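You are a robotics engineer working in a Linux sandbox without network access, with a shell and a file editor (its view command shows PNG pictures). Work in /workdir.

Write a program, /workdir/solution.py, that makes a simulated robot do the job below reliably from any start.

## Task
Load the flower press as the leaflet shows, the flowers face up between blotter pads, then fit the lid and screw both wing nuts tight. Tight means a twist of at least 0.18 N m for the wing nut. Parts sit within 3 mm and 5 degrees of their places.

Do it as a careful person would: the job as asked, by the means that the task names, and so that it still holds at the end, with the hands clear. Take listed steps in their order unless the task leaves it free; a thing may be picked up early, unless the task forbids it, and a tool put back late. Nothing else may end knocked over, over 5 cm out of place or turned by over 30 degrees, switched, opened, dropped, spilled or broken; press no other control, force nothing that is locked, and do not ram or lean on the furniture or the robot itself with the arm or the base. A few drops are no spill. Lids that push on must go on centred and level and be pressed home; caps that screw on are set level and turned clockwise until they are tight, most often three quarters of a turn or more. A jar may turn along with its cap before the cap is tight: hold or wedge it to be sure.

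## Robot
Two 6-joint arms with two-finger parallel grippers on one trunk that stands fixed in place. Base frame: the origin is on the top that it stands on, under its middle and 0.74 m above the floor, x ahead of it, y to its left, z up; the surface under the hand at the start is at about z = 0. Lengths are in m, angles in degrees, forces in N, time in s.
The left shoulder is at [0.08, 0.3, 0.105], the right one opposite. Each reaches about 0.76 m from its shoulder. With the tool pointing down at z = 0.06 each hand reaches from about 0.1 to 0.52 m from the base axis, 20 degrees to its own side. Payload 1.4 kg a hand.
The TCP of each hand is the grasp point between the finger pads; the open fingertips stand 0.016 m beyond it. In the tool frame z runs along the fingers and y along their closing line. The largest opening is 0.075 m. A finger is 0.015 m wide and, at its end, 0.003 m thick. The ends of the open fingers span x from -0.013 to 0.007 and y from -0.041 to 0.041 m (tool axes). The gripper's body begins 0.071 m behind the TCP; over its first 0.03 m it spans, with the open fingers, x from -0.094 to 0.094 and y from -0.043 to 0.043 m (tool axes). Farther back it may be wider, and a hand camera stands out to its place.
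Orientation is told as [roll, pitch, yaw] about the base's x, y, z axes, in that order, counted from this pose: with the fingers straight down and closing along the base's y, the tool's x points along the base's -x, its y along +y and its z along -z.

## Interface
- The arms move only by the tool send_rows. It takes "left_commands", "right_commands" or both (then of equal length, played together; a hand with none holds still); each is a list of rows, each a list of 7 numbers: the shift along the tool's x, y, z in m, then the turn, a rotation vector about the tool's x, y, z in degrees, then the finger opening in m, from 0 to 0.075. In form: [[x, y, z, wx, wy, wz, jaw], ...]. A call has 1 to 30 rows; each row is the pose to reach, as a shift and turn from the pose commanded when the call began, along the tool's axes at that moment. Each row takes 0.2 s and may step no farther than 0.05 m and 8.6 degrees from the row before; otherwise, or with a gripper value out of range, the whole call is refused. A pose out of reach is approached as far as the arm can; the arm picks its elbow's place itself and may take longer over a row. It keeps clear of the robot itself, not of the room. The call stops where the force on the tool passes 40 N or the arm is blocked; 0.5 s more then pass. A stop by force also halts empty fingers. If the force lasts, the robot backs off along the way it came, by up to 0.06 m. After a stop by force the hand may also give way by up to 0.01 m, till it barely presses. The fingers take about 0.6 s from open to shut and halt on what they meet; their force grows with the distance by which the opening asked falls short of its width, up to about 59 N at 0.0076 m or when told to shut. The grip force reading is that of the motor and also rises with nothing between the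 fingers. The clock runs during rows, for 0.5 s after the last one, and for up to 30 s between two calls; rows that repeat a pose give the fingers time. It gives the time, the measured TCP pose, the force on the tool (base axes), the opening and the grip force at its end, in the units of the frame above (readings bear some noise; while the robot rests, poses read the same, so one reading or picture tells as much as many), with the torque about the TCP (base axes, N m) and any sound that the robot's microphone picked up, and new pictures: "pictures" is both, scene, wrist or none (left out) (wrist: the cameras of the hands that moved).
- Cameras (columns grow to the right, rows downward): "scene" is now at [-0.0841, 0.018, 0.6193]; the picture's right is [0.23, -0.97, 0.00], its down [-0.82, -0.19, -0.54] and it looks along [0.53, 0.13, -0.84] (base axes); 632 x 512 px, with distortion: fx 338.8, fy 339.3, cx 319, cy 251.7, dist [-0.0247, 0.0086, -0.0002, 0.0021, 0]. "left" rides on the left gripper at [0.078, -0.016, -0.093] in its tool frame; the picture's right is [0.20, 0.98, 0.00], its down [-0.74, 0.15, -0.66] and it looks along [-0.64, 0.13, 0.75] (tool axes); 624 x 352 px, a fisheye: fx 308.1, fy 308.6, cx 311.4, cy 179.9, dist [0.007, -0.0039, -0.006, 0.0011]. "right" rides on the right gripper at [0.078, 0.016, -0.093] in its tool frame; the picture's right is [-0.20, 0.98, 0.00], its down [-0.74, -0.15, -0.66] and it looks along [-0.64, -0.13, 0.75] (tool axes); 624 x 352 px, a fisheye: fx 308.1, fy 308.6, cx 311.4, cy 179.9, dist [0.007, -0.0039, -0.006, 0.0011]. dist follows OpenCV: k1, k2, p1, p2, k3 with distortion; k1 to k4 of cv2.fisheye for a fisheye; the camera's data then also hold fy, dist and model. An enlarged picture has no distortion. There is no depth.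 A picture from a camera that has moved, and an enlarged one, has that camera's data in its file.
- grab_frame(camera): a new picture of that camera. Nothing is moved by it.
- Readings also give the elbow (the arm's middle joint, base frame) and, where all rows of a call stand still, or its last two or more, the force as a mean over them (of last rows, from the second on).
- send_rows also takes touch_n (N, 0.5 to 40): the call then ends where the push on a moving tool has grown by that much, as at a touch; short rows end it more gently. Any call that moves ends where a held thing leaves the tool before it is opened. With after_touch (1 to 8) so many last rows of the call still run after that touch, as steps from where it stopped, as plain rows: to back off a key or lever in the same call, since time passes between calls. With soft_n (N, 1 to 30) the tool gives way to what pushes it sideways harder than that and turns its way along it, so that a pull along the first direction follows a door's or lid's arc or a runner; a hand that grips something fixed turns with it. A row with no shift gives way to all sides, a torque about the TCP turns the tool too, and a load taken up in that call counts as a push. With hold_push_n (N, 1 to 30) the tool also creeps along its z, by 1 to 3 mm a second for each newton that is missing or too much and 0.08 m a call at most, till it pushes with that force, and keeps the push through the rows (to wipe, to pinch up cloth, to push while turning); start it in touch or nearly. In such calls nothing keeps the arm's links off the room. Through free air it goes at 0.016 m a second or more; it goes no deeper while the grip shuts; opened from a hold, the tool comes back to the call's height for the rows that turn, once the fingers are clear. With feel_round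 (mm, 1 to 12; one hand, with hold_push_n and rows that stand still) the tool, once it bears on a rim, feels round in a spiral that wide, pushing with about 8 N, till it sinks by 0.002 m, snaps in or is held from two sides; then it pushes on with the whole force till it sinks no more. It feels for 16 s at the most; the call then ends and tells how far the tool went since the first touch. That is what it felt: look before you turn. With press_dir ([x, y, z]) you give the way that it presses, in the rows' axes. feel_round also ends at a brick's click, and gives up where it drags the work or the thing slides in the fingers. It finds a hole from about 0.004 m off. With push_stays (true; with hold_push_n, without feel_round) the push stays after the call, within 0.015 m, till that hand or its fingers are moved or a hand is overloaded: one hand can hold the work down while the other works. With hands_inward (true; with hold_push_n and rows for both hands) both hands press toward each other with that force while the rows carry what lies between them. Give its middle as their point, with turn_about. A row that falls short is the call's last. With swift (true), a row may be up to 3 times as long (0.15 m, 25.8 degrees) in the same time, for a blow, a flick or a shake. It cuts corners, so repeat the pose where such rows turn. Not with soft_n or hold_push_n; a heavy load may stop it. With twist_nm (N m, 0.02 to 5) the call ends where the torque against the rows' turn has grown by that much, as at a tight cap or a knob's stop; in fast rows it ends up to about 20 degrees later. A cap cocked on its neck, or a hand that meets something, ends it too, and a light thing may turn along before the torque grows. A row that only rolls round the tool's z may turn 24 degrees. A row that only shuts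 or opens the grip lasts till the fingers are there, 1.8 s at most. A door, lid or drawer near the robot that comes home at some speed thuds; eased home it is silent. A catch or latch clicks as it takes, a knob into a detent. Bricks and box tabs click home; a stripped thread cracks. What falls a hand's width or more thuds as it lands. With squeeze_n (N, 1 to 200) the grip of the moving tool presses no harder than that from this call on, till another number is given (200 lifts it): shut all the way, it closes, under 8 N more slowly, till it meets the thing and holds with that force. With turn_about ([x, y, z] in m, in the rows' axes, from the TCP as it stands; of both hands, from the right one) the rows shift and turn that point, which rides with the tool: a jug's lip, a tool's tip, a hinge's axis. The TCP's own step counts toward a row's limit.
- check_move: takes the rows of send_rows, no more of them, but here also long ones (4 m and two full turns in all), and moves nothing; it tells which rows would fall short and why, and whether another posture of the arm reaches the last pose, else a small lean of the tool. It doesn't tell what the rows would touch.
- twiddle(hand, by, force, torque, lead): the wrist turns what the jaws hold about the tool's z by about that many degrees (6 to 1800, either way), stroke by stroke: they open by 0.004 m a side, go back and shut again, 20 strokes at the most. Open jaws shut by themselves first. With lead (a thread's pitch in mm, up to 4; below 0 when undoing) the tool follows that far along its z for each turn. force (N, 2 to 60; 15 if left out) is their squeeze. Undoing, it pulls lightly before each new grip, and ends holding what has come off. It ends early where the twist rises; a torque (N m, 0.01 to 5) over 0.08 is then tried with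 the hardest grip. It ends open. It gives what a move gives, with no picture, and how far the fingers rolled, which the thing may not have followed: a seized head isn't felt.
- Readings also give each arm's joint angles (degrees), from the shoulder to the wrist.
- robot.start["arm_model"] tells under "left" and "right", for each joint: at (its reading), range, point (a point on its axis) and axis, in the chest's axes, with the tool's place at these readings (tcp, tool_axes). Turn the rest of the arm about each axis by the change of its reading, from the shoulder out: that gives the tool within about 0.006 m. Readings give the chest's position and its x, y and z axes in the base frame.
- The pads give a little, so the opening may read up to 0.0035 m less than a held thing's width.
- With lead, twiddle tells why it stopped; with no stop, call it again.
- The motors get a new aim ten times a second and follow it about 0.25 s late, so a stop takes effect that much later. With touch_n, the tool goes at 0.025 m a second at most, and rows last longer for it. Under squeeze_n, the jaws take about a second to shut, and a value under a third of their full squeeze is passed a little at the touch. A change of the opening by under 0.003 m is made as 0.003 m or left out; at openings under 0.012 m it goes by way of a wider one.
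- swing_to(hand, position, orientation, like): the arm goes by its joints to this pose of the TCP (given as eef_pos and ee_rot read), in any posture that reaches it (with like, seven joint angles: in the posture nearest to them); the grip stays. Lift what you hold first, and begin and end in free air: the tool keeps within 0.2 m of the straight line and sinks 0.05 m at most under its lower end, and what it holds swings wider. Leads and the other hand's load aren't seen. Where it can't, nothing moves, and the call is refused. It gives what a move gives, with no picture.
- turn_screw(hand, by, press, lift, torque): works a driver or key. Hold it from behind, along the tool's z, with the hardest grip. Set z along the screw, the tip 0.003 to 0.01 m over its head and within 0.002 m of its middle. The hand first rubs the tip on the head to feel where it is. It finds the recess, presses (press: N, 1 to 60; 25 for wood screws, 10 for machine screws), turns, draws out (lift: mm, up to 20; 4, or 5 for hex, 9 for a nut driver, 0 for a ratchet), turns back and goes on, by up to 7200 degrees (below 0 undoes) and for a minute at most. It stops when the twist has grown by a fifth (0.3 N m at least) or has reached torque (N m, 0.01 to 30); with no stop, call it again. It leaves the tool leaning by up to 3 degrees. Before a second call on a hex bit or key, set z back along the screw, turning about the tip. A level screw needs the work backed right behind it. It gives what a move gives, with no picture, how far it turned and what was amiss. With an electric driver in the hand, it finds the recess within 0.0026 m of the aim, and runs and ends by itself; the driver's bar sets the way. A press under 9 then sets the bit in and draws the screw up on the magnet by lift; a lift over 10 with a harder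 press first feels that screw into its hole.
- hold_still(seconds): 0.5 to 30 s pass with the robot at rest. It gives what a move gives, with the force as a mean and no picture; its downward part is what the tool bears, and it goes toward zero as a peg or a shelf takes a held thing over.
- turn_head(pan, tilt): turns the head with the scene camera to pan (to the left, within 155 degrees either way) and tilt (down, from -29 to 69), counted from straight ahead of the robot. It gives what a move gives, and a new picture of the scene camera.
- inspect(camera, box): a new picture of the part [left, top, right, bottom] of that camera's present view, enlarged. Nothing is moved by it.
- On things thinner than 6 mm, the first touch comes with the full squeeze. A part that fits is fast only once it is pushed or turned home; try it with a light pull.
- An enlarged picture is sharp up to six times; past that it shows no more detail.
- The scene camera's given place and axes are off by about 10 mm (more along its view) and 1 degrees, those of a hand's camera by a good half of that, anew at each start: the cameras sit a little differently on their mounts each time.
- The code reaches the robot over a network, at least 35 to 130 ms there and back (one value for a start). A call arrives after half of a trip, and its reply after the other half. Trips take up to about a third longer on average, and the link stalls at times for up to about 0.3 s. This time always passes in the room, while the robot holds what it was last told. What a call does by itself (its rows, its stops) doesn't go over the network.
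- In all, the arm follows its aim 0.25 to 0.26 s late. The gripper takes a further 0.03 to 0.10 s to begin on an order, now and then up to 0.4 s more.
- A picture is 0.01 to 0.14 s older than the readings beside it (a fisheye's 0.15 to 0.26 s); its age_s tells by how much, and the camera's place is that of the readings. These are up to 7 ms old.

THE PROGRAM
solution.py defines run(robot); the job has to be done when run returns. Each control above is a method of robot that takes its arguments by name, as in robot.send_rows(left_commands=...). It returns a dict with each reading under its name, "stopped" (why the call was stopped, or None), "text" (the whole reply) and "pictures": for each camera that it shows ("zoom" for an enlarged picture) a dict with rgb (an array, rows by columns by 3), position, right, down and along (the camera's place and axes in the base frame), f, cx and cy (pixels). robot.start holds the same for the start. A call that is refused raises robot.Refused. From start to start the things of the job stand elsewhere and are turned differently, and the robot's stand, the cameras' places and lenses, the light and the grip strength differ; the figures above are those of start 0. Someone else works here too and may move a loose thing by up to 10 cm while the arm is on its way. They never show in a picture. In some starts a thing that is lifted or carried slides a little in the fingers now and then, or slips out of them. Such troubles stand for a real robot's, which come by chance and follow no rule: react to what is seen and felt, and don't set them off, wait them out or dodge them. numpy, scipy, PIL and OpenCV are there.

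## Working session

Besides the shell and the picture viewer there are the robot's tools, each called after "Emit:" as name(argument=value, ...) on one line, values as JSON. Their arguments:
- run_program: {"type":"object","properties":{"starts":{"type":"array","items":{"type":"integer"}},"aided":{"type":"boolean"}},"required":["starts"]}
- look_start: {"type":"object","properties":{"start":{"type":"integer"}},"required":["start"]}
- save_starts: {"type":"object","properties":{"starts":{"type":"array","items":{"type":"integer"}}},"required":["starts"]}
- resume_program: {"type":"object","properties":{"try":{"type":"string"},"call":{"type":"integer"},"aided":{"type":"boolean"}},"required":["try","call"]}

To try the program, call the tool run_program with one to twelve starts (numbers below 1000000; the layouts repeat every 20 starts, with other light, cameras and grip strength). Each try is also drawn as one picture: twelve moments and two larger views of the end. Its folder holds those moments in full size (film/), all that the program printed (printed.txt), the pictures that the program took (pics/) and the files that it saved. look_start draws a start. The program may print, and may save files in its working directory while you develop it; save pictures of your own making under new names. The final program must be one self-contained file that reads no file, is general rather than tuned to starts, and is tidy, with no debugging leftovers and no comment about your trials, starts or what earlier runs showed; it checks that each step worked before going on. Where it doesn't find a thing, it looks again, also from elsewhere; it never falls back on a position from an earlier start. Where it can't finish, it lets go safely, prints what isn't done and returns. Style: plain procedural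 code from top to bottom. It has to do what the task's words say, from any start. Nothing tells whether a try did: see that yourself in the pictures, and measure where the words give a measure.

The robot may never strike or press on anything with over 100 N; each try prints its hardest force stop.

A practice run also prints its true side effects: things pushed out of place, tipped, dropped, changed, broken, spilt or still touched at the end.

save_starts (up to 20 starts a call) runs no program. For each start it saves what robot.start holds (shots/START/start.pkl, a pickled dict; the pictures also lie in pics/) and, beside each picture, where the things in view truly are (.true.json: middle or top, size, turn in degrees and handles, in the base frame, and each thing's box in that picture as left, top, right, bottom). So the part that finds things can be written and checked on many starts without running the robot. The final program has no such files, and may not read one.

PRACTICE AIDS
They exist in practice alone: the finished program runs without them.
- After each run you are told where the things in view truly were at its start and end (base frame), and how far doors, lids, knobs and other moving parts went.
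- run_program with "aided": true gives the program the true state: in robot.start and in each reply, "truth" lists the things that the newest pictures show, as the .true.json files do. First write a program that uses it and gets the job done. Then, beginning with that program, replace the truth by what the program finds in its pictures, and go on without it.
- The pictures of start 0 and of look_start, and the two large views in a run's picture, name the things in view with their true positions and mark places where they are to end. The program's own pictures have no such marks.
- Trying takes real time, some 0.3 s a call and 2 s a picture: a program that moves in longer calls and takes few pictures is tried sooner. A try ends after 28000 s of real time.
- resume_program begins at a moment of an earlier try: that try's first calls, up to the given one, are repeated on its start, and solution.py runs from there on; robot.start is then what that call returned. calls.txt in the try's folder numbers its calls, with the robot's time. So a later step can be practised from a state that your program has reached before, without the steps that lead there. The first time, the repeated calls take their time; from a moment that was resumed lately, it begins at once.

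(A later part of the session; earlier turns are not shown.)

```bash
cd /workdir; cat src/90_run.py; cat dev.py devrun.py tmp/nl.sh tmp/ns.sh mkdev.sh tmp/epilogue.py
```

```text
# ---------------------------------------------------------------- the job

def take_stock():
    """Notes where the kit lies, once the arms are calibrated."""
    job.stack, job.top, job.top_kind = 0.0, RESTING_TOP["base"], "base"
    job.layer, job.things, job.nuts_on, job.failures = [], [], {}, []
    job.wanted = {**{colour: 3 for colour in LAYERS}, "nut": 2}
    base, lid = (next(mark.T for mark in job.marks if mark.kind == kind) for kind in ("base", "lid"))
    set_press(base)
    job.slabs = {"lid": [lid], "pad": [fit.T for fit in find_slabs(scene_view, "pad", 4, [base, lid])]}
    places = np.array([T[:2, 3] for T in [base, lid, *job.slabs["pad"]]])
    job.back = places[:, 0].max() + 0.047, places[:, 1].min() - 0.25
    survey(scene_view)
    map_board()


def get_ready(robot):
    set_up(robot)
    first_survey()
    calibrate()
    take_stock()


def check_press():
    """Makes sure that the lid lies level on the full stack, with a nut down on each end and no flower outside."""
    view = look_at_press()
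    for side, nut in job.nuts_on.items():
        if fit_nut(view, level(*bolt_tip(side)[:2], nut.z, 0), THREADED, floors=[nut.z]).cover < 0.5:
            raise Trouble("a wing nut is not on its bolt")
    fit = fit_top(view, "lid")
    dbg("end lid %.2f" % fit.share, mm(gap(fit.T, raised(job.press, job.stack))))
    if fit.share < 0.6 or tilt(fit.T) > 4 * DEG:
        raise Trouble("the lid does not lie level")
    hide(view, apply(job.press, box_corners(0.105, 0.02, job.stack, job.stack + 0.02)))
    if any(spots(view, colour, job.press[:3, 3], (0.12, 0.12), BOARD_TOP + 0.005, 0.017, 0.5) for colour in LAYERS):
        raise Trouble("a flower has come out of the press")


def withdraw():
    """Lets go of everything and takes both hands clear."""
    for arm in getattr(job, "arms", ()):
        try:
            if not arm.parked:
                back_off(arm)
                park(arm)
        except (Mishap, job.robot.Refused):
            print("The %s hand could not be taken all the way aside." % arm.name)


def run(robot):
    steps = [("finding the kit", get_ready, robot)]
    for colour in LAYERS:
        steps += [("the pad under the %s flowers" % colour, add_slab, "pad"),
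                  ("the %s flowers" % colour, add_flowers, colour)]
    steps += [("the top pad", add_slab, "pad"), ("the lid", add_slab, "lid"), ("the wing nuts", add_nuts),
              ("the last check", check_press)]
    for index, (_, step, *arguments) in enumerate(steps):
        try:
            step(*arguments)
        except (Trouble, Mishap, robot.Refused) as trouble:
            print("Stopped: %s. Not done: %s." % (trouble, ", ".join(name for name, *_ in steps[index:])))
            break
    else:
        print("The press is loaded and both wing nuts are tight.")
    withdraw()
import sys; sys.path.insert(0,'/workdir')
from kin import *
import cv2, json, pickle, glob
np.set_printoptions(suppress=True,linewidth=170,precision=4)
def load(f):
    p=json.load(open(f.replace('.png','.json'))); p['rgb']=cv2.imread(f)[...,::-1].copy(); return p
def topview(p,T,x0,x1,y0,y1,z,res):
    X,Y=np.meshgrid(np.arange(x1,x0,-res),np.arange(y1,y0,-res),indexing='ij')
    P=app(inv(T),np.stack([X,Y,X*0+z],-1)); uv=project(p,P).astype(np.float32)
    return cv2.remap(p['rgb'],uv[...,0],uv[...,1],cv2.INTER_CUBIC)
def wr(f,im): cv2.imwrite(f,np.ascontiguousarray(im[...,::-1]))
"""dev wrapper: records calls, allows checkpoints."""
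import sys; sys.path.insert(0,'/workdir')
from dv import *
import os, traceback
class Rec:
    def __init__(s,robot):
        s.r=robot; s.start=robot.start; s.Refused=robot.Refused; s.n=0; s.log=[]; s.last=robot.start; s.truth=robot.start.get('truth')
    def __getattr__(s,name):
        f=getattr(s.r,name)
        def g(**kw):
            r=f(**kw); s.n+=1; s.last=r
            if r.get('truth'): s.truth=r['truth']
            s.log.append((s.n,name,kw,{k:v for k,v in r.items() if k not in('pictures','text')}))
            odd=[k for k in r if not any(k.startswith(p) for p in('left_','right_','chest','head','time','text','stopped','pictures','truth')) and 'joints allow' not in k and 'stops so far' not in k]
            if r.get('stopped') or (odd and name!='inspect' and name!='grab_frame'): dbg('!! call',s.n,name,r.get('stopped'),[(k,r[k]) for k in odd])
            return r
        return g
F=[None]; T0=time.time()
def dbg(*a):
    if F[0] is None: F[0]=open('dbg.txt','a')
    print('[%d %ds]'%(getattr(getattr(job,'robot',None),'n',0),time.time()-T0),*a,file=F[0],flush=True)
core.dbg=dbg
def state(): return {k:v for k,v in vars(job).items() if k!='robot'}
def checkpoint(name):
    pickle.dump((job.robot.n,state()),open('ck_%s.pkl'%name,'wb')); dbg('CHECKPOINT',name)
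def restore(robot,path):
    n,st=pickle.load(open(path,'rb')); vars(job).update(st); job.robot=robot; robot.n=n
    for a in job.arms: a.primed=getattr(a,'primed',False)
NV=[0]
def keep(tag,view,**kw):
    os.makedirs('views',exist_ok=True); NV[0]+=1
    d={k:v for k,v in vars(view).items() if k in('lens','T')}; d['rgb']=(view.rgb-4).astype(np.uint8); d['clear']=view.clear>0.5
    d['tint']=(float(np.log(view.rgb[0,0,0]/view.rgb[0,0,1])-view.red[0,0]),float(np.log(view.rgb[0,0,1]/view.rgb[0,0,2])-view.yellow[0,0]))
    pickle.dump((d,kw),open('views/%04d_%03d_%s.pkl'%(job.robot.n,NV[0],tag),'wb'))
def getview(f):
    d,kw=pickle.load(open(f,'rb')); v=make_view(dict(d['lens'],rgb=d['rgb']),d['T'],d['tint']); v.clear=d['clear'].astype(np.float32); return v,kw
def guarded(robot,fn):
    R=Rec(robot)
    try: fn(R)
    except Exception: dbg(traceback.format_exc()); print(traceback.format_exc()[-300:])
    pickle.dump(R.log,open('log.pkl','wb')); pickle.dump(LAGS,open('lags.pkl','wb')); dbg('end cpu',time.process_time())
def spy(name,fn):
    f=getattr(core,name)
    def g(*a,**k):
        r=f(*a,**k); fn(r,*a,**k); return r
    setattr(core,name,g)
core.keep=keep
def mm(g): return (np.asarray(g)*np.r_[[1000]*3,[1/DEG]*3][:len(g)]).round(2)
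core.mm=mm
LAGS=[]
_ll=core.learn_lag
def ll(arm,motor,direction,rate):
    LAGS.append((arm.name,rate,arm.motor.copy(),np.array(direction,float),lag_along(arm,direction)+motor-arm.motor,motor-arm.motor)); _ll(arm,motor,direction,rate)
core.learn_lag=ll
cut -c1-330 /workdir/runs/$1/dbg.txt | grep -v "glide\|  File\|^   *[~^]" | sed -e "s/('base', //; s/(' lid', /L/; s/(' nut', /N/g; s/, \[0.008, 0.096\])//; s/N\[0.217, 0.07, 0.017\].*//"
#!/bin/bash
# nut-phase summary
sed -n '/CHECKPOINT lid/,$p' runs/$1/dbg.txt | grep -E "ROUND|AGAIN|TRUE after|MISHAP|turned False|!! call|sunk|end " | grep -v "torque grew" | sed 's/\[[-0-9]*,[-0-9]* z[0-9]*\] \?//g; s/ base \[[^]]*\]//; s/TRUE after/>/' | cut -c1-${2:-170}
#!/bin/sh
./build.sh && cat core.py tmp/epilogue.py > solution.py && python3 -c "import ast;ast.parse(open('solution.py').read())" && python3 lint.py


# ---------------------------------------------------------------- development log
import os, pickle, time, traceback
_T0, _F, _NV = time.time(), [None], [0]
class Rec:
    def __init__(s,robot):
        s.r=robot; s.start=robot.start; s.Refused=robot.Refused; s.n=0; s.log=[]
    def __getattr__(s,name):
        f=getattr(s.r,name)
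        def g(**kw):
            r=f(**kw); s.n+=1
            s.log.append((s.n,name,kw,{k:v for k,v in r.items() if k not in('pictures','text')}))
            if r.get('stopped'): dbg('!! call',s.n,name,r.get('stopped'))
            return r
        return g
def dbg(*a):
    if _F[0] is None: _F[0]=open('dbg.txt','a')
    print('[%d %ds]'%(getattr(getattr(job,'robot',None),'n',0),time.time()-_T0),*a,file=_F[0],flush=True)
def checkpoint(name):
    pickle.dump((job.robot.n,{k:v for k,v in vars(job).items() if k!='robot'}),open('ck_%s.pkl'%name,'wb')); dbg('CHECKPOINT',name)
def keep(tag,view,**kw):
    os.makedirs('views',exist_ok=True); _NV[0]+=1
    d={k:v for k,v in vars(view).items() if k in('lens','T')}; d['rgb']=(view.rgb-4).astype(np.uint8); d['clear']=view.clear>0.5
    d['tint']=(float(np.log(view.rgb[0,0,0]/view.rgb[0,0,1])-view.red[0,0]),float(np.log(view.rgb[0,0,1]/view.rgb[0,0,2])-view.yellow[0,0]))
    pickle.dump((d,kw),open('views/%04d_%03d_%s.pkl'%(job.robot.n,_NV[0],tag),'wb'))
def mm(g): return (np.asarray(g)*np.r_[[1000]*3,[1/DEG]*3][:len(g)]).round(2)
def _spy(name,fn):
    f=globals()[name]
    def g(*a,**k):
        r=f(*a,**k); fn(r,*a,**k); return r
    globals()[name]=g
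_spy('take_stock',lambda r:(dbg('misfit',np.sort(job.misfit)[-6:].round(1),'median %.1f'%np.median(job.misfit)),checkpoint('cal')))
_spy('add_slab',lambda r,kind:checkpoint('%s%d'%(kind,round(job.stack*1000))))
_spy('add_flowers',lambda r,colour:checkpoint('%s_%d'%(colour,job.robot.n)))
_sd=screw_down
def screw_down(side,z):
    dbg('SCREW',side,'%.1f'%(z*1000)); _sd(side,z); checkpoint('nut_%d'%job.robot.n)
_run=run
def run(robot):
    np.set_printoptions(precision=4,suppress=True,linewidth=200)
    R=Rec(robot)
    try: _run(R)
    except Exception: dbg(traceback.format_exc()); print(traceback.format_exc()[-300:])
    pickle.dump(R.log,open('log.pkl','wb')); dbg('end cpu',time.process_time())
```

```bash
cd /workdir; cat src/00_head.py src/10_geom.py src/20_arm.py
```

```text
"""Loads the flower press as its leaflet shows, fits the lid and screws both wing nuts tight.

The arms' readings are off by some degrees, so the program first calibrates arms and cameras on the
parts, whose shapes it knows. The left hand then does the work at the press; the right hand passes
it the flowers that lie beyond its reach.
"""
from types import SimpleNamespace as Bag

import cv2
import numpy as np
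from scipy.ndimage import gaussian_filter1d, map_coordinates
from scipy.optimize import least_squares, nnls
from scipy.spatial import cKDTree
from scipy.spatial.transform import Rotation

DEG = np.pi / 180
UP = np.array([0.0, 0.0, 1.0])

# The kit, in metres. Slabs are given as half length, half width and thickness.
LAYERS = ("yellow", "purple", "pink")
SLAB = {"base": (0.105, 0.040, 0.015), "pad": (0.100, 0.028, 0.006), "lid": (0.105, 0.029, 0.012)}
BOARD_TOP = 0.008
RESTING_TOP = {"base": 0.023, "pad": 0.022, "lid": 0.020}
BOLT_X, BOLT_R, BOLT_TOP, HOLE_R = 0.083, 0.003, 0.096, 0.0042
SPOT_PITCH, SPOT_R = 0.048, 0.02075
FLOWER_R, FLOWER_H, HEART_R, HEART_Z = 0.019, 0.009, 0.0052, 0.0073
FLOWER_RINGS, BACK_RINGS = ((0.0194, 0.002), (0.01825, 0.0058)), ((0.0105, 0.009), (0.012, 0.007))
HUB_R, HUB_H, WING_HALF = 0.0073, 0.0085, 0.0015
WING = ((0.0074, 0.0018), (0.0134, 0.0045), (0.0165, 0.0131), (0.0163, 0.0166), (0.010, 0.0181), (0.0061, 0.0099))

# The robot.
JOINTS = [0, 1, 3, 4, 5, 6]
TIP = 0.016
FINGER_END = (0.0055, 0.002)
WRIST = (-0.0445, 0.0, -0.166)
HAND_CORNERS = np.array([(0, 0, TIP), (-0.094, 0, -0.071), (0.094, 0, -0.071)])
OPEN, FLOWER_JAW, NUT_JAW, WING_JAW = 0.075, 0.054, 0.046, 0.06
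TRAVEL_Z = 0.128

# Fingers that are told to shut may crush a flower, however light the squeeze; a fixed opening bounds their travel.
FLOWER_PINCH = 0.0355

# Friction and play are mastered by bringing each joint to rest from the same side, the way of RUN_UP.
RUN_UP = np.array([1.0, 1.0, 1.0, -1.0, 1.0, 1.0])
LEAD = np.array([0.7, 0.6, 0.5, 0.5, 0.8, 1.0]) * DEG
SHORT = np.array([0.03, 0.08, 0.05, 0.05, 0.05, 0.05]) * DEG
SIDEWAYS = np.array([True, False, False, False, True, True])

job = Bag()


class Trouble(Exception):
    """A step that could not be done."""


class Mishap(Exception):
    """An attempt that went wrong and may be made again."""


# ---------------------------------------------------------------- geometry

def spin(vector):
    return cv2.Rodrigues(np.array(vector, float))[0]


def spin_vector(R):
    axis = np.array([R[2, 1] - R[1, 2], R[0, 2] - R[2, 0], R[1, 0] - R[0, 1]]) / 2
    sine, cosine = np.linalg.norm(axis), (R[0, 0] + R[1, 1] + R[2, 2] - 1) / 2
    if sine < 1e-4:
        return axis if cosine > 0 else cv2.Rodrigues(np.ascontiguousarray(R))[0].ravel()
    return axis * np.arctan2(sine, cosine) / sine


def pose(R=np.eye(3), p=(0, 0, 0)):
    T = np.eye(4)
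    T[:3, :3], T[:3, 3] = R, p
    return T


def inverse(T):
    return pose(T[:3, :3].T, -T[:3, :3].T @ T[:3, 3])


def apply(T, points):
    return np.asarray(points, float) @ T[:3, :3].T + T[:3, 3]


def nudged(T, twist):
    """The pose shifted, and turned about its own origin, along the base's axes."""
    return pose(spin(twist[3:]) @ T[:3, :3], T[:3, 3] + twist[:3])


def gap(goal, T):
    return np.r_[goal[:3, 3] - T[:3, 3], spin_vector(goal[:3, :3] @ T[:3, :3].T)]


def raised(T, dz):
    return pose(T[:3, :3], T[:3, 3] + dz * UP)


def level(x, y, z, yaw):
    return pose(spin(yaw * UP), (x, y, z))


def heading(T):
    return np.arctan2(T[1, 0], T[0, 0])


def facing(T):
    """The way that a hand's camera faces."""
    return np.arctan2(-T[0, 1], T[1, 1])


def tilt(T):
    return np.arccos(min(1.0, abs(T[2, 2])))


def wrap(angle, period=2 * np.pi):
    return (angle + period / 2) % period - period / 2


def unit(v):
    return v / (np.linalg.norm(v, axis=-1, keepdims=True) + 1e-12)


def apart(a, b):
    return float(np.hypot(a[0] - b[0], a[1] - b[1]))


def squared(axes):
    U, _, V = np.linalg.svd(np.array(axes, float).T)
    return U @ V


def hand_axes(yaw, lean=0.0, roll=0.0):
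    """Fingers down, the hand's camera facing along yaw; lean swings the fingertips that way."""
    return spin(yaw * UP) @ spin([0, -lean, 0]) @ spin([roll, 0, 0]) @ np.diag([-1.0, 1.0, -1.0])


# ---------------------------------------------------------------- arms

# An arm's errors: joint offsets, sag for each metre of lever, the camera's twist, the stand's shift and tilt.
ERROR_MEAN = np.r_[np.zeros(6), np.array([1, 0, 4, 5]) * DEG, np.zeros(11)]
ERROR_SPREAD = np.r_[np.full(6, 2 * DEG), np.array([1, 1.5, 3, 3]) * DEG, np.full(3, 0.004), np.full(3, 0.8 * DEG),
                     np.full(3, 0.008), np.full(2, 1 * DEG)]
PLAY = np.array([0.2, 0, 0, 0.2, 0.2, 0.2]) * DEG


def make_arm(name, start):
    """An arm as it truly stands; its model is the arm as readings and commands take it."""
    given, chest = start["arm_model"][name], np.array(start["chest position"])
    model = Bag(zero=np.array(given["at"])[JOINTS] * DEG, points=np.array(given["point"])[JOINTS] + chest,
                axes=unit(np.array(given["axis"])[JOINTS]),
                home=pose(squared(given["tool_axes"]), np.array(given["tcp"]) + chest))
    arm = Bag(name=name, model=model, zero=model.zero, limits=np.array(given["range"])[JOINTS] * DEG,
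              command=model.home, motor=model.zero.copy(), slack=np.zeros(6),
              lag=np.array([[-0.6, -1.6, -1.2, -1.0, -0.9, -1.1], [0.55, 1.1, 1.1, 1.0, 1.0, 1.1]]) * DEG,
              mount=inverse(model.home) @ camera_pose(start["pictures"][name]),
              lens=lens_of(start["pictures"][name]), jaw=OPEN, width=OPEN, tint=None, reply={}, tips=[], in_step=True,
              parked=False, primed=False)
    set_errors(arm, ERROR_MEAN.copy())
    return arm


def stand(arm, errors):
    foot = pose(p=arm.model.points[0])
    return nudged(foot, np.r_[errors[16:21], 0]) @ inverse(foot)


def set_errors(arm, errors):
    T = stand(arm, errors)
    arm.errors, arm.home = errors, T @ arm.model.home
    arm.points, arm.axes = apply(T, arm.model.points), arm.model.axes @ T[:3, :3].T
    arm.eye = nudged(arm.mount, errors[10:16])


def chain(arm, q):
    """The tool's pose at these joint angles, and each joint's place and axis."""
    R, p, places, axes = np.eye(3), np.zeros(3), [], []
    for point, axis, turn in zip(arm.points, arm.axes, q - arm.zero):
        places.append(R @ point + p)
        axes.append(R @ axis)
        R = R @ spin(axis * turn)
        p = places[-1] - R @ point
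    return pose(R, p) @ arm.home, np.array(places), np.array(axes)


def jacobian(point, places, axes):
    return np.vstack([np.cross(axes, point - places).T, axes.T])


def solve(arm, T, seed):
    """The joint angles nearest to the seed that give this pose, or None."""
    q = seed.copy()
    for _ in range(40):
        here, places, axes = chain(arm, q)
        miss = gap(T, here)
        if np.abs(miss).max() < 2e-6:
            return q
        J = jacobian(here[:3, 3], places, axes)
        step = np.linalg.solve(J.T @ J + 1e-6 * np.eye(6), J.T @ miss)
        q += step * min(1.0, 0.4 / np.abs(step).max())
    return None


def bend(arm, q, errors):
    """By how much the links stand off their motors, play aside."""
    T, places, axes = chain(arm.model, q)
    lever = np.cross(axes[1:5], apply(T, (-0.02, 0, -0.06)) - places[1:5]) @ -UP
    return errors[:6] + np.r_[0, errors[6:10] * lever, 0]


def links(arm, motor, slack, errors):
    return motor + bend(arm, motor, errors) + PLAY * slack


def posture(arm):
    return links(arm, arm.motor, arm.slack, arm.errors)


def tool(arm):
    """Where the tool truly is."""
    return chain(arm, posture(arm))[0]


def within_limits(arm, q, margin=2.5 * DEG):
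    motor = q - arm.errors[:6]
    return bool(np.all(motor > arm.limits[:, 0] + margin) and np.all(motor < arm.limits[:, 1] - margin)
                and motor[2] > 24 * DEG)


def azimuth(arm, place):
    return np.arctan2(place[1] - arm.points[0][1], place[0] - arm.points[0][0])


def reach(arm, T, margin=2.5 * DEG):
    """The elbow-up posture for a pose of the tool, or None if the arm cannot take it."""
    wrist, camera = apply(T, [WRIST, (0.1, 0, -0.09)])
    if apart(wrist, arm.points[0]) < 0.145 + 0.2 * margin or apart(camera, arm.points[0]) < 0.075 + 0.2 * margin:
        return None
    way, sense = azimuth(arm, wrist), np.sign(arm.axes[[0, 5], 2])
    seed = np.array([way * sense[0], 0.3, 1.5, 1.3, np.pi / 2, wrap(facing(T) - way) * sense[1]])
    q = solve(arm, T, seed)
    return q if q is not None and within_limits(arm, q, margin) else None


def in_reach(arm, poses):
    return [T for T in poses if reach(arm, T) is not None]


def leaned(arm, T, most, point=(0, 0, TIP), margin=2.5 * DEG):
    """The pose, leaned outward about a point of the tool no more than the arm needs; or None."""
    pivot = apply(T, point)
    axis = unit(np.cross(pivot - arm.points[0], UP))
    for lean in np.arange(0, most + 1e-6, 1.5 * DEG):
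        R = spin(axis * lean) @ T[:3, :3]
        candidate = pose(R, pivot - R @ point)
        if reach(arm, candidate, margin) is not None:
            return candidate
    return None


def read_pose(reply, name):
    roll, pitch, yaw = np.array(reply[name + "_ee_rot"]) * DEG
    return pose(hand_axes(yaw, -pitch, roll), reply[name + "_eef_pos"])


def take_reading(arm, reply):
    rough = np.array(reply[arm.name + "_joint angles"])[JOINTS] * DEG
    picture = (reply.get("pictures") or {}).get(arm.name)
    read = camera_pose(picture) @ inverse(arm.mount) if picture else read_pose(reply, arm.name)
    motor = solve(arm.model, read, rough)
    if motor is None or np.abs(motor - rough).max() > 0.5 * DEG:
        motor = rough
    arm.slack = np.clip(arm.slack - (motor - arm.motor) / PLAY.max(), -1, 1)
    arm.motor, arm.width, arm.reply = motor, reply[arm.name + "_width"], reply


def send_rows(arm, rows, **options):
    """Plays rows with one hand. A stop sets the commands of both arms back to where they stand."""
    reply = job.robot.send_rows(**{arm.name + "_commands": rows}, **options)
    take_reading(arm, reply)
    if reply["stopped"]:
        for each in job.arms:
            each.command, each.in_step = read_pose(reply, each.name), False
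    return reply


def send(arm, commands, jaws=None, **options):
    """Plays joint commands as rows, with more rows between those that lie too far apart."""
    jaws = [arm.jaw] * len(commands) if jaws is None else jaws
    steps, last, arm.parked, arm.primed = [], arm.command, False, False
    for q, jaw in zip(commands, jaws):
        T = chain(arm.model, np.clip(q, arm.limits[:, 0] + 0.1 * DEG, arm.limits[:, 1] - 0.1 * DEG))[0]
        way = gap(T, last)
        turn = spin_vector(last[:3, :3].T @ T[:3, :3])
        widest = 23 if np.linalg.norm(way[:3]) < 1e-6 and np.hypot(*turn[:2]) < 1e-5 else 8.4
        count = int(max(np.linalg.norm(way[:3]) / 0.048, np.linalg.norm(turn) / (widest * DEG))) + 1
        steps += [(nudged(last, way * k / count), jaw) for k in range(1, count + 1)]
        last = T
    for first in range(0, len(steps), 30):
        rows, begin = [], arm.command
        for T, jaw in steps[first:first + 30]:
            local = inverse(arm.command) @ T
            rows.append([float(v) for v in (*local[:3, 3], *spin_vector(local[:3, :3]) / DEG, jaw)])
        extra = {k: v for k, v in options.items() if k != "pictures" or first + 30 >= len(steps)}
        reply = send_rows(arm, rows, **extra)
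        arm.command, arm.jaw = T, jaw
        if reply["stopped"] or any("out of reach" in key for key in reply):
            arm.command = nearest_on_way([begin] + [T for T, _ in steps[first:first + 30]], read_pose(reply, arm.name))
            arm.in_step = False
            return False
    return True


def nearest_on_way(way, T):
    """Where a stop leaves the command: on the rows' line, as far along as the tool got."""
    poses = [nudged(a, gap(b, a) * share) for a, b in zip(way, way[1:]) for share in np.linspace(0, 1, 11)]
    return min(poses, key=lambda P: np.linalg.norm(gap(P, T) * [1, 1, 1, 0.1, 0.1, 0.1]))


def get_in_step(arm):
    """After a stop, makes sure of the commanded pose by naming it outright. It needs free air."""
    if not arm.in_step:
        T = chain(arm.model, arm.motor + lag_along(arm, 0))[0]
        angles = Rotation.from_matrix(T[:3, :3] @ hand_axes(0)).as_euler("xyz", degrees=True)
        try:
            reply = job.robot.swing_to(hand=arm.name, position=T[:3, 3].tolist(), orientation=angles.tolist())
            take_reading(arm, reply)
            arm.command, arm.in_step = T, True
        except job.robot.Refused:
            pass


def motor_for(arm, q, direction):
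    """The motor angles that bring the links to q, coming along the direction."""
    return q - bend(arm, q - arm.errors[:6], arm.errors) + PLAY * direction


def lag_along(arm, direction):
    """How far a command must lead its motor to overcome friction; midway for a joint at rest."""
    return arm.lag.mean(0) + direction * (arm.lag[1] - arm.lag[0]) / 2


def commands_for(arm, path):
    """Joint commands that make the links follow a path in spite of friction and play."""
    commands, at, motor, direction = [], posture(arm), arm.motor, np.zeros(6)
    for q in path:
        moves = np.abs(q - at) > 0.08 * DEG
        direction = np.where(moves, np.sign(q - at), direction)
        motor = np.where(moves, motor_for(arm, q, direction), motor)
        at = np.where(moves, q, at)
        commands.append(motor + lag_along(arm, direction))
    return commands, motor, direction


def route(arm, start, goal, step):
    """Postures from one to another, with the tool on a straight line that bends round the arm's own foot."""
    a, b, foot = chain(arm, start)[0][:3, 3], chain(arm, goal)[0][:3, 3], arm.points[0]
    count = int(max(np.linalg.norm(b - a) / step, np.abs(goal - start).max() / (7.5 * DEG))) + 1
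    path, nearest = [], min(0.2, apart(a, foot), apart(b, foot))
    for share in np.arange(1, count + 1) / count:
        rough, place = start + share * (goal - start), a + share * (b - a)
        place += unit((place - foot) * [1, 1, 0]) * max(0, nearest - apart(place, foot))
        q = solve(arm, pose(chain(arm, rough)[0][:3, :3], place), rough)
        path.append(q if q is not None and within_limits(arm, q, 1.5 * DEG) else rough)
    return path


def run_up(arm, q):
    """Commands that back every joint off and bring it to q from the same side as always."""
    motor = motor_for(arm, q, RUN_UP)
    back = motor - RUN_UP * 0.9 * DEG + lag_along(arm, -RUN_UP)
    end = motor + lag_along(arm, RUN_UP)
    ramp = [end - RUN_UP * short * DEG for short in (0.9, 0.6, 0.3, 0, 0, 0)]
    return [back, back] + ramp + [motor + lag_along(arm, 0)], motor


def learn_lag(arm, motor, direction, rate):
    miss = np.clip(motor - arm.motor, -0.5 * DEG, 0.5 * DEG)
    arm.lag[0] += rate * miss * (direction < 0)
    arm.lag[1] += rate * miss * (direction > 0)


def posture_for(arm, T):
    q = reach(arm, T, 1.2 * DEG)
    if q is None:
        raise Mishap("the %s hand cannot reach %s" % (arm.name, T[:3, 3].round(3)))
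    return q


def play(arm, commands, jaw=None, **options):
    if not send(arm, commands, None if jaw is None else [jaw] * len(commands), **options):
        raise Mishap(arm.reply["stopped"] or "the %s hand fell short" % arm.name)


def path_through(arm, goals, step):
    postures = [posture(arm)] + [posture_for(arm, T) for T in goals]
    return [q for start, goal in zip(postures, postures[1:]) for q in route(arm, start, goal, step)]


def move(arm, goals, step=0.035, exact=False, **options):
    """Takes the tool through these poses. An exact move ends with a run-up, which needs free air."""
    path = path_through(arm, goals, step)
    if exact:
        ending, motor = run_up(arm, path[-1])
        play(arm, commands_for(arm, path[:-1])[0] + ending, **options)
        arm.slack, arm.primed = -RUN_UP, True
        learn_lag(arm, motor, RUN_UP, 0.6)
    else:
        commands, motor, direction = commands_for(arm, path)
        play(arm, commands + [commands[-1]] * 2 + [motor + lag_along(arm, 0)], **options)


def above(arm, goal, rise):
    """A pose over the goal from which every joint comes to it the way of the run-up."""
    q = posture_for(arm, goal)
    lead = RUN_UP * (q - posture_for(arm, raised(goal, rise)))
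    return chain(arm, q - RUN_UP * np.maximum(lead, LEAD))[0]


def glide(arm, way):
    """Turns the joints on by these angles the way of the run-up, first those that move the tool sideways."""
    way = np.where(way > 0.04 * DEG, way, 0)
    motor, commands = arm.motor, []
    for part in (way * SIDEWAYS, way * ~SIDEWAYS) if way.max() > DEG else (way,):
        motor, last = motor + RUN_UP * part, np.minimum(part, 0.9 * DEG)
        shares = np.linspace(1, 0, int(np.ceil((part - last).max() / DEG)) + 1)[1:]
        shorts = [last + share * (part - last) for share in shares]
        shorts += [np.minimum(last, short * DEG) for short in (0.6, 0.3) if short * DEG < last.max()] + [0, 0, 0]
        commands += [motor + lag_along(arm, RUN_UP * (part > 0)) - RUN_UP * short for short in shorts]
    play(arm, commands + [motor + lag_along(arm, 0)])
    arm.primed = True
    if np.abs(motor - arm.motor).max() < 0.7 * DEG:
        learn_lag(arm, motor, RUN_UP * (way > 0), 0.4)


def approach(arm, goal, tolerance, rise=0.012, point=(0, 0, TIP), span=0.02):
    """Brings a point that rides with the tool down to its goal; span is the lever on which yaw counts."""
    weights, work, q = np.array([1, 1, 0.7, 0.015, 0.015, span]), pose(p=point), posture_for(arm, goal)
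    for attempt in range(5):
        if attempt or not arm.primed or min(RUN_UP * (q - posture(arm))) < -0.05 * DEG:
            lift = goal[2, 3] + rise - tool(arm)[2, 3]
            move(arm, [raised(tool(arm), lift)] * int(lift > 0.004) + [above(arm, goal, rise)], 0.006, exact=True)
        step = RUN_UP * (motor_for(arm, q, RUN_UP) - arm.motor) - SHORT
        for glides in range(6):
            glide(arm, step)
            T, places, axes = chain(arm, posture(arm))
            miss = weights * gap(goal @ work, T @ work)
            dbg("   glide", (step / DEG).round(2), mm(miss / weights))
            if miss[2] < (-0.003 if glides else -0.007) or glides and np.hypot(*miss[:2]) > 0.005:
                raise Mishap("the hand has met something")
            if np.linalg.norm(miss) < tolerance:
                return
            J = weights[:, None] * jacobian((T @ work)[:3, 3], places, axes) * RUN_UP
            step = nnls(np.vstack([J, np.diag([0.03, 0.06, 0.06, 0.02, 0.015, 0.005])]), np.r_[miss, np.zeros(6)])[0]
            step[step < 0.045 * DEG] = 0
            if np.linalg.norm(J @ step - miss) > min(0.8 * np.linalg.norm(miss), 1.2 * tolerance):
                break
        if np.linalg.norm(miss) < tolerance * (1.25 + 0.25 * attempt):
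            return
    if np.linalg.norm(miss) > 3.5 * tolerance:
        raise Mishap("the hand would not come to its place")


def way_up(arm, T, z):
    """Poses that lift the tool to a height; straight up for as long as the arm can."""
    radial = (T[:3, 3] - arm.points[0]) * [1, 1, 0]
    easier, pull, way = unit(radial) * np.sign(0.25 - np.linalg.norm(radial)), 0.0, []
    for dz in np.linspace(0, z - T[2, 3], max(0, int((z - T[2, 3]) / 0.028 + 0.85)) + 1)[1:]:
        for more in np.arange(0, 0.12, 0.008):
            lifted = pose(T[:3, :3], T[:3, 3] + dz * UP + (pull + more) * easier)
            if reach(arm, lifted) is not None:
                way, pull = way + [lifted], pull + more
                break
    return way


def travel(arm, goal, height=None, **options):
    """Goes up, across and down to the goal."""
    height = job.travel_z if height is None else height
    if arm.parked:
        get_in_step(arm)
    move(arm, way_up(arm, tool(arm), height) + way_up(arm, goal, height)[::-1] + [goal], **options)


def set_jaw(arm, opening, **options):
    """Opens or shuts the fingers with the arm at rest."""
    send_rows(arm, [[0.0] * 6 + [opening]] * 2, **options)
    arm.jaw = opening
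    return arm.width


def is_shut(arm):
    return arm.jaw <= FLOWER_PINCH


def lift(arm):
    """Takes the hand up to the height at which it travels, as far as it gets."""
    way = way_up(arm, tool(arm), job.travel_z)
    try:
        if way:
            move(arm, way, step=0.015)
    except Mishap:
        pass
    get_in_step(arm)


def park(arm):
    """Takes the hand to its own side, out of the scene camera's way and above what lies there."""
    foot = arm.points[0] * [1, 1, 0]
    goal = (pose(hand_axes(35 * DEG), foot + (0.10, 0.20, job.travel_z)) if arm is job.left
            else pose(hand_axes(-15 * DEG, 15 * DEG), foot + (0.30, -0.09, 0.19)))
    if not arm.parked:
        travel(arm, goal, step=0.04)
        arm.parked = True
```

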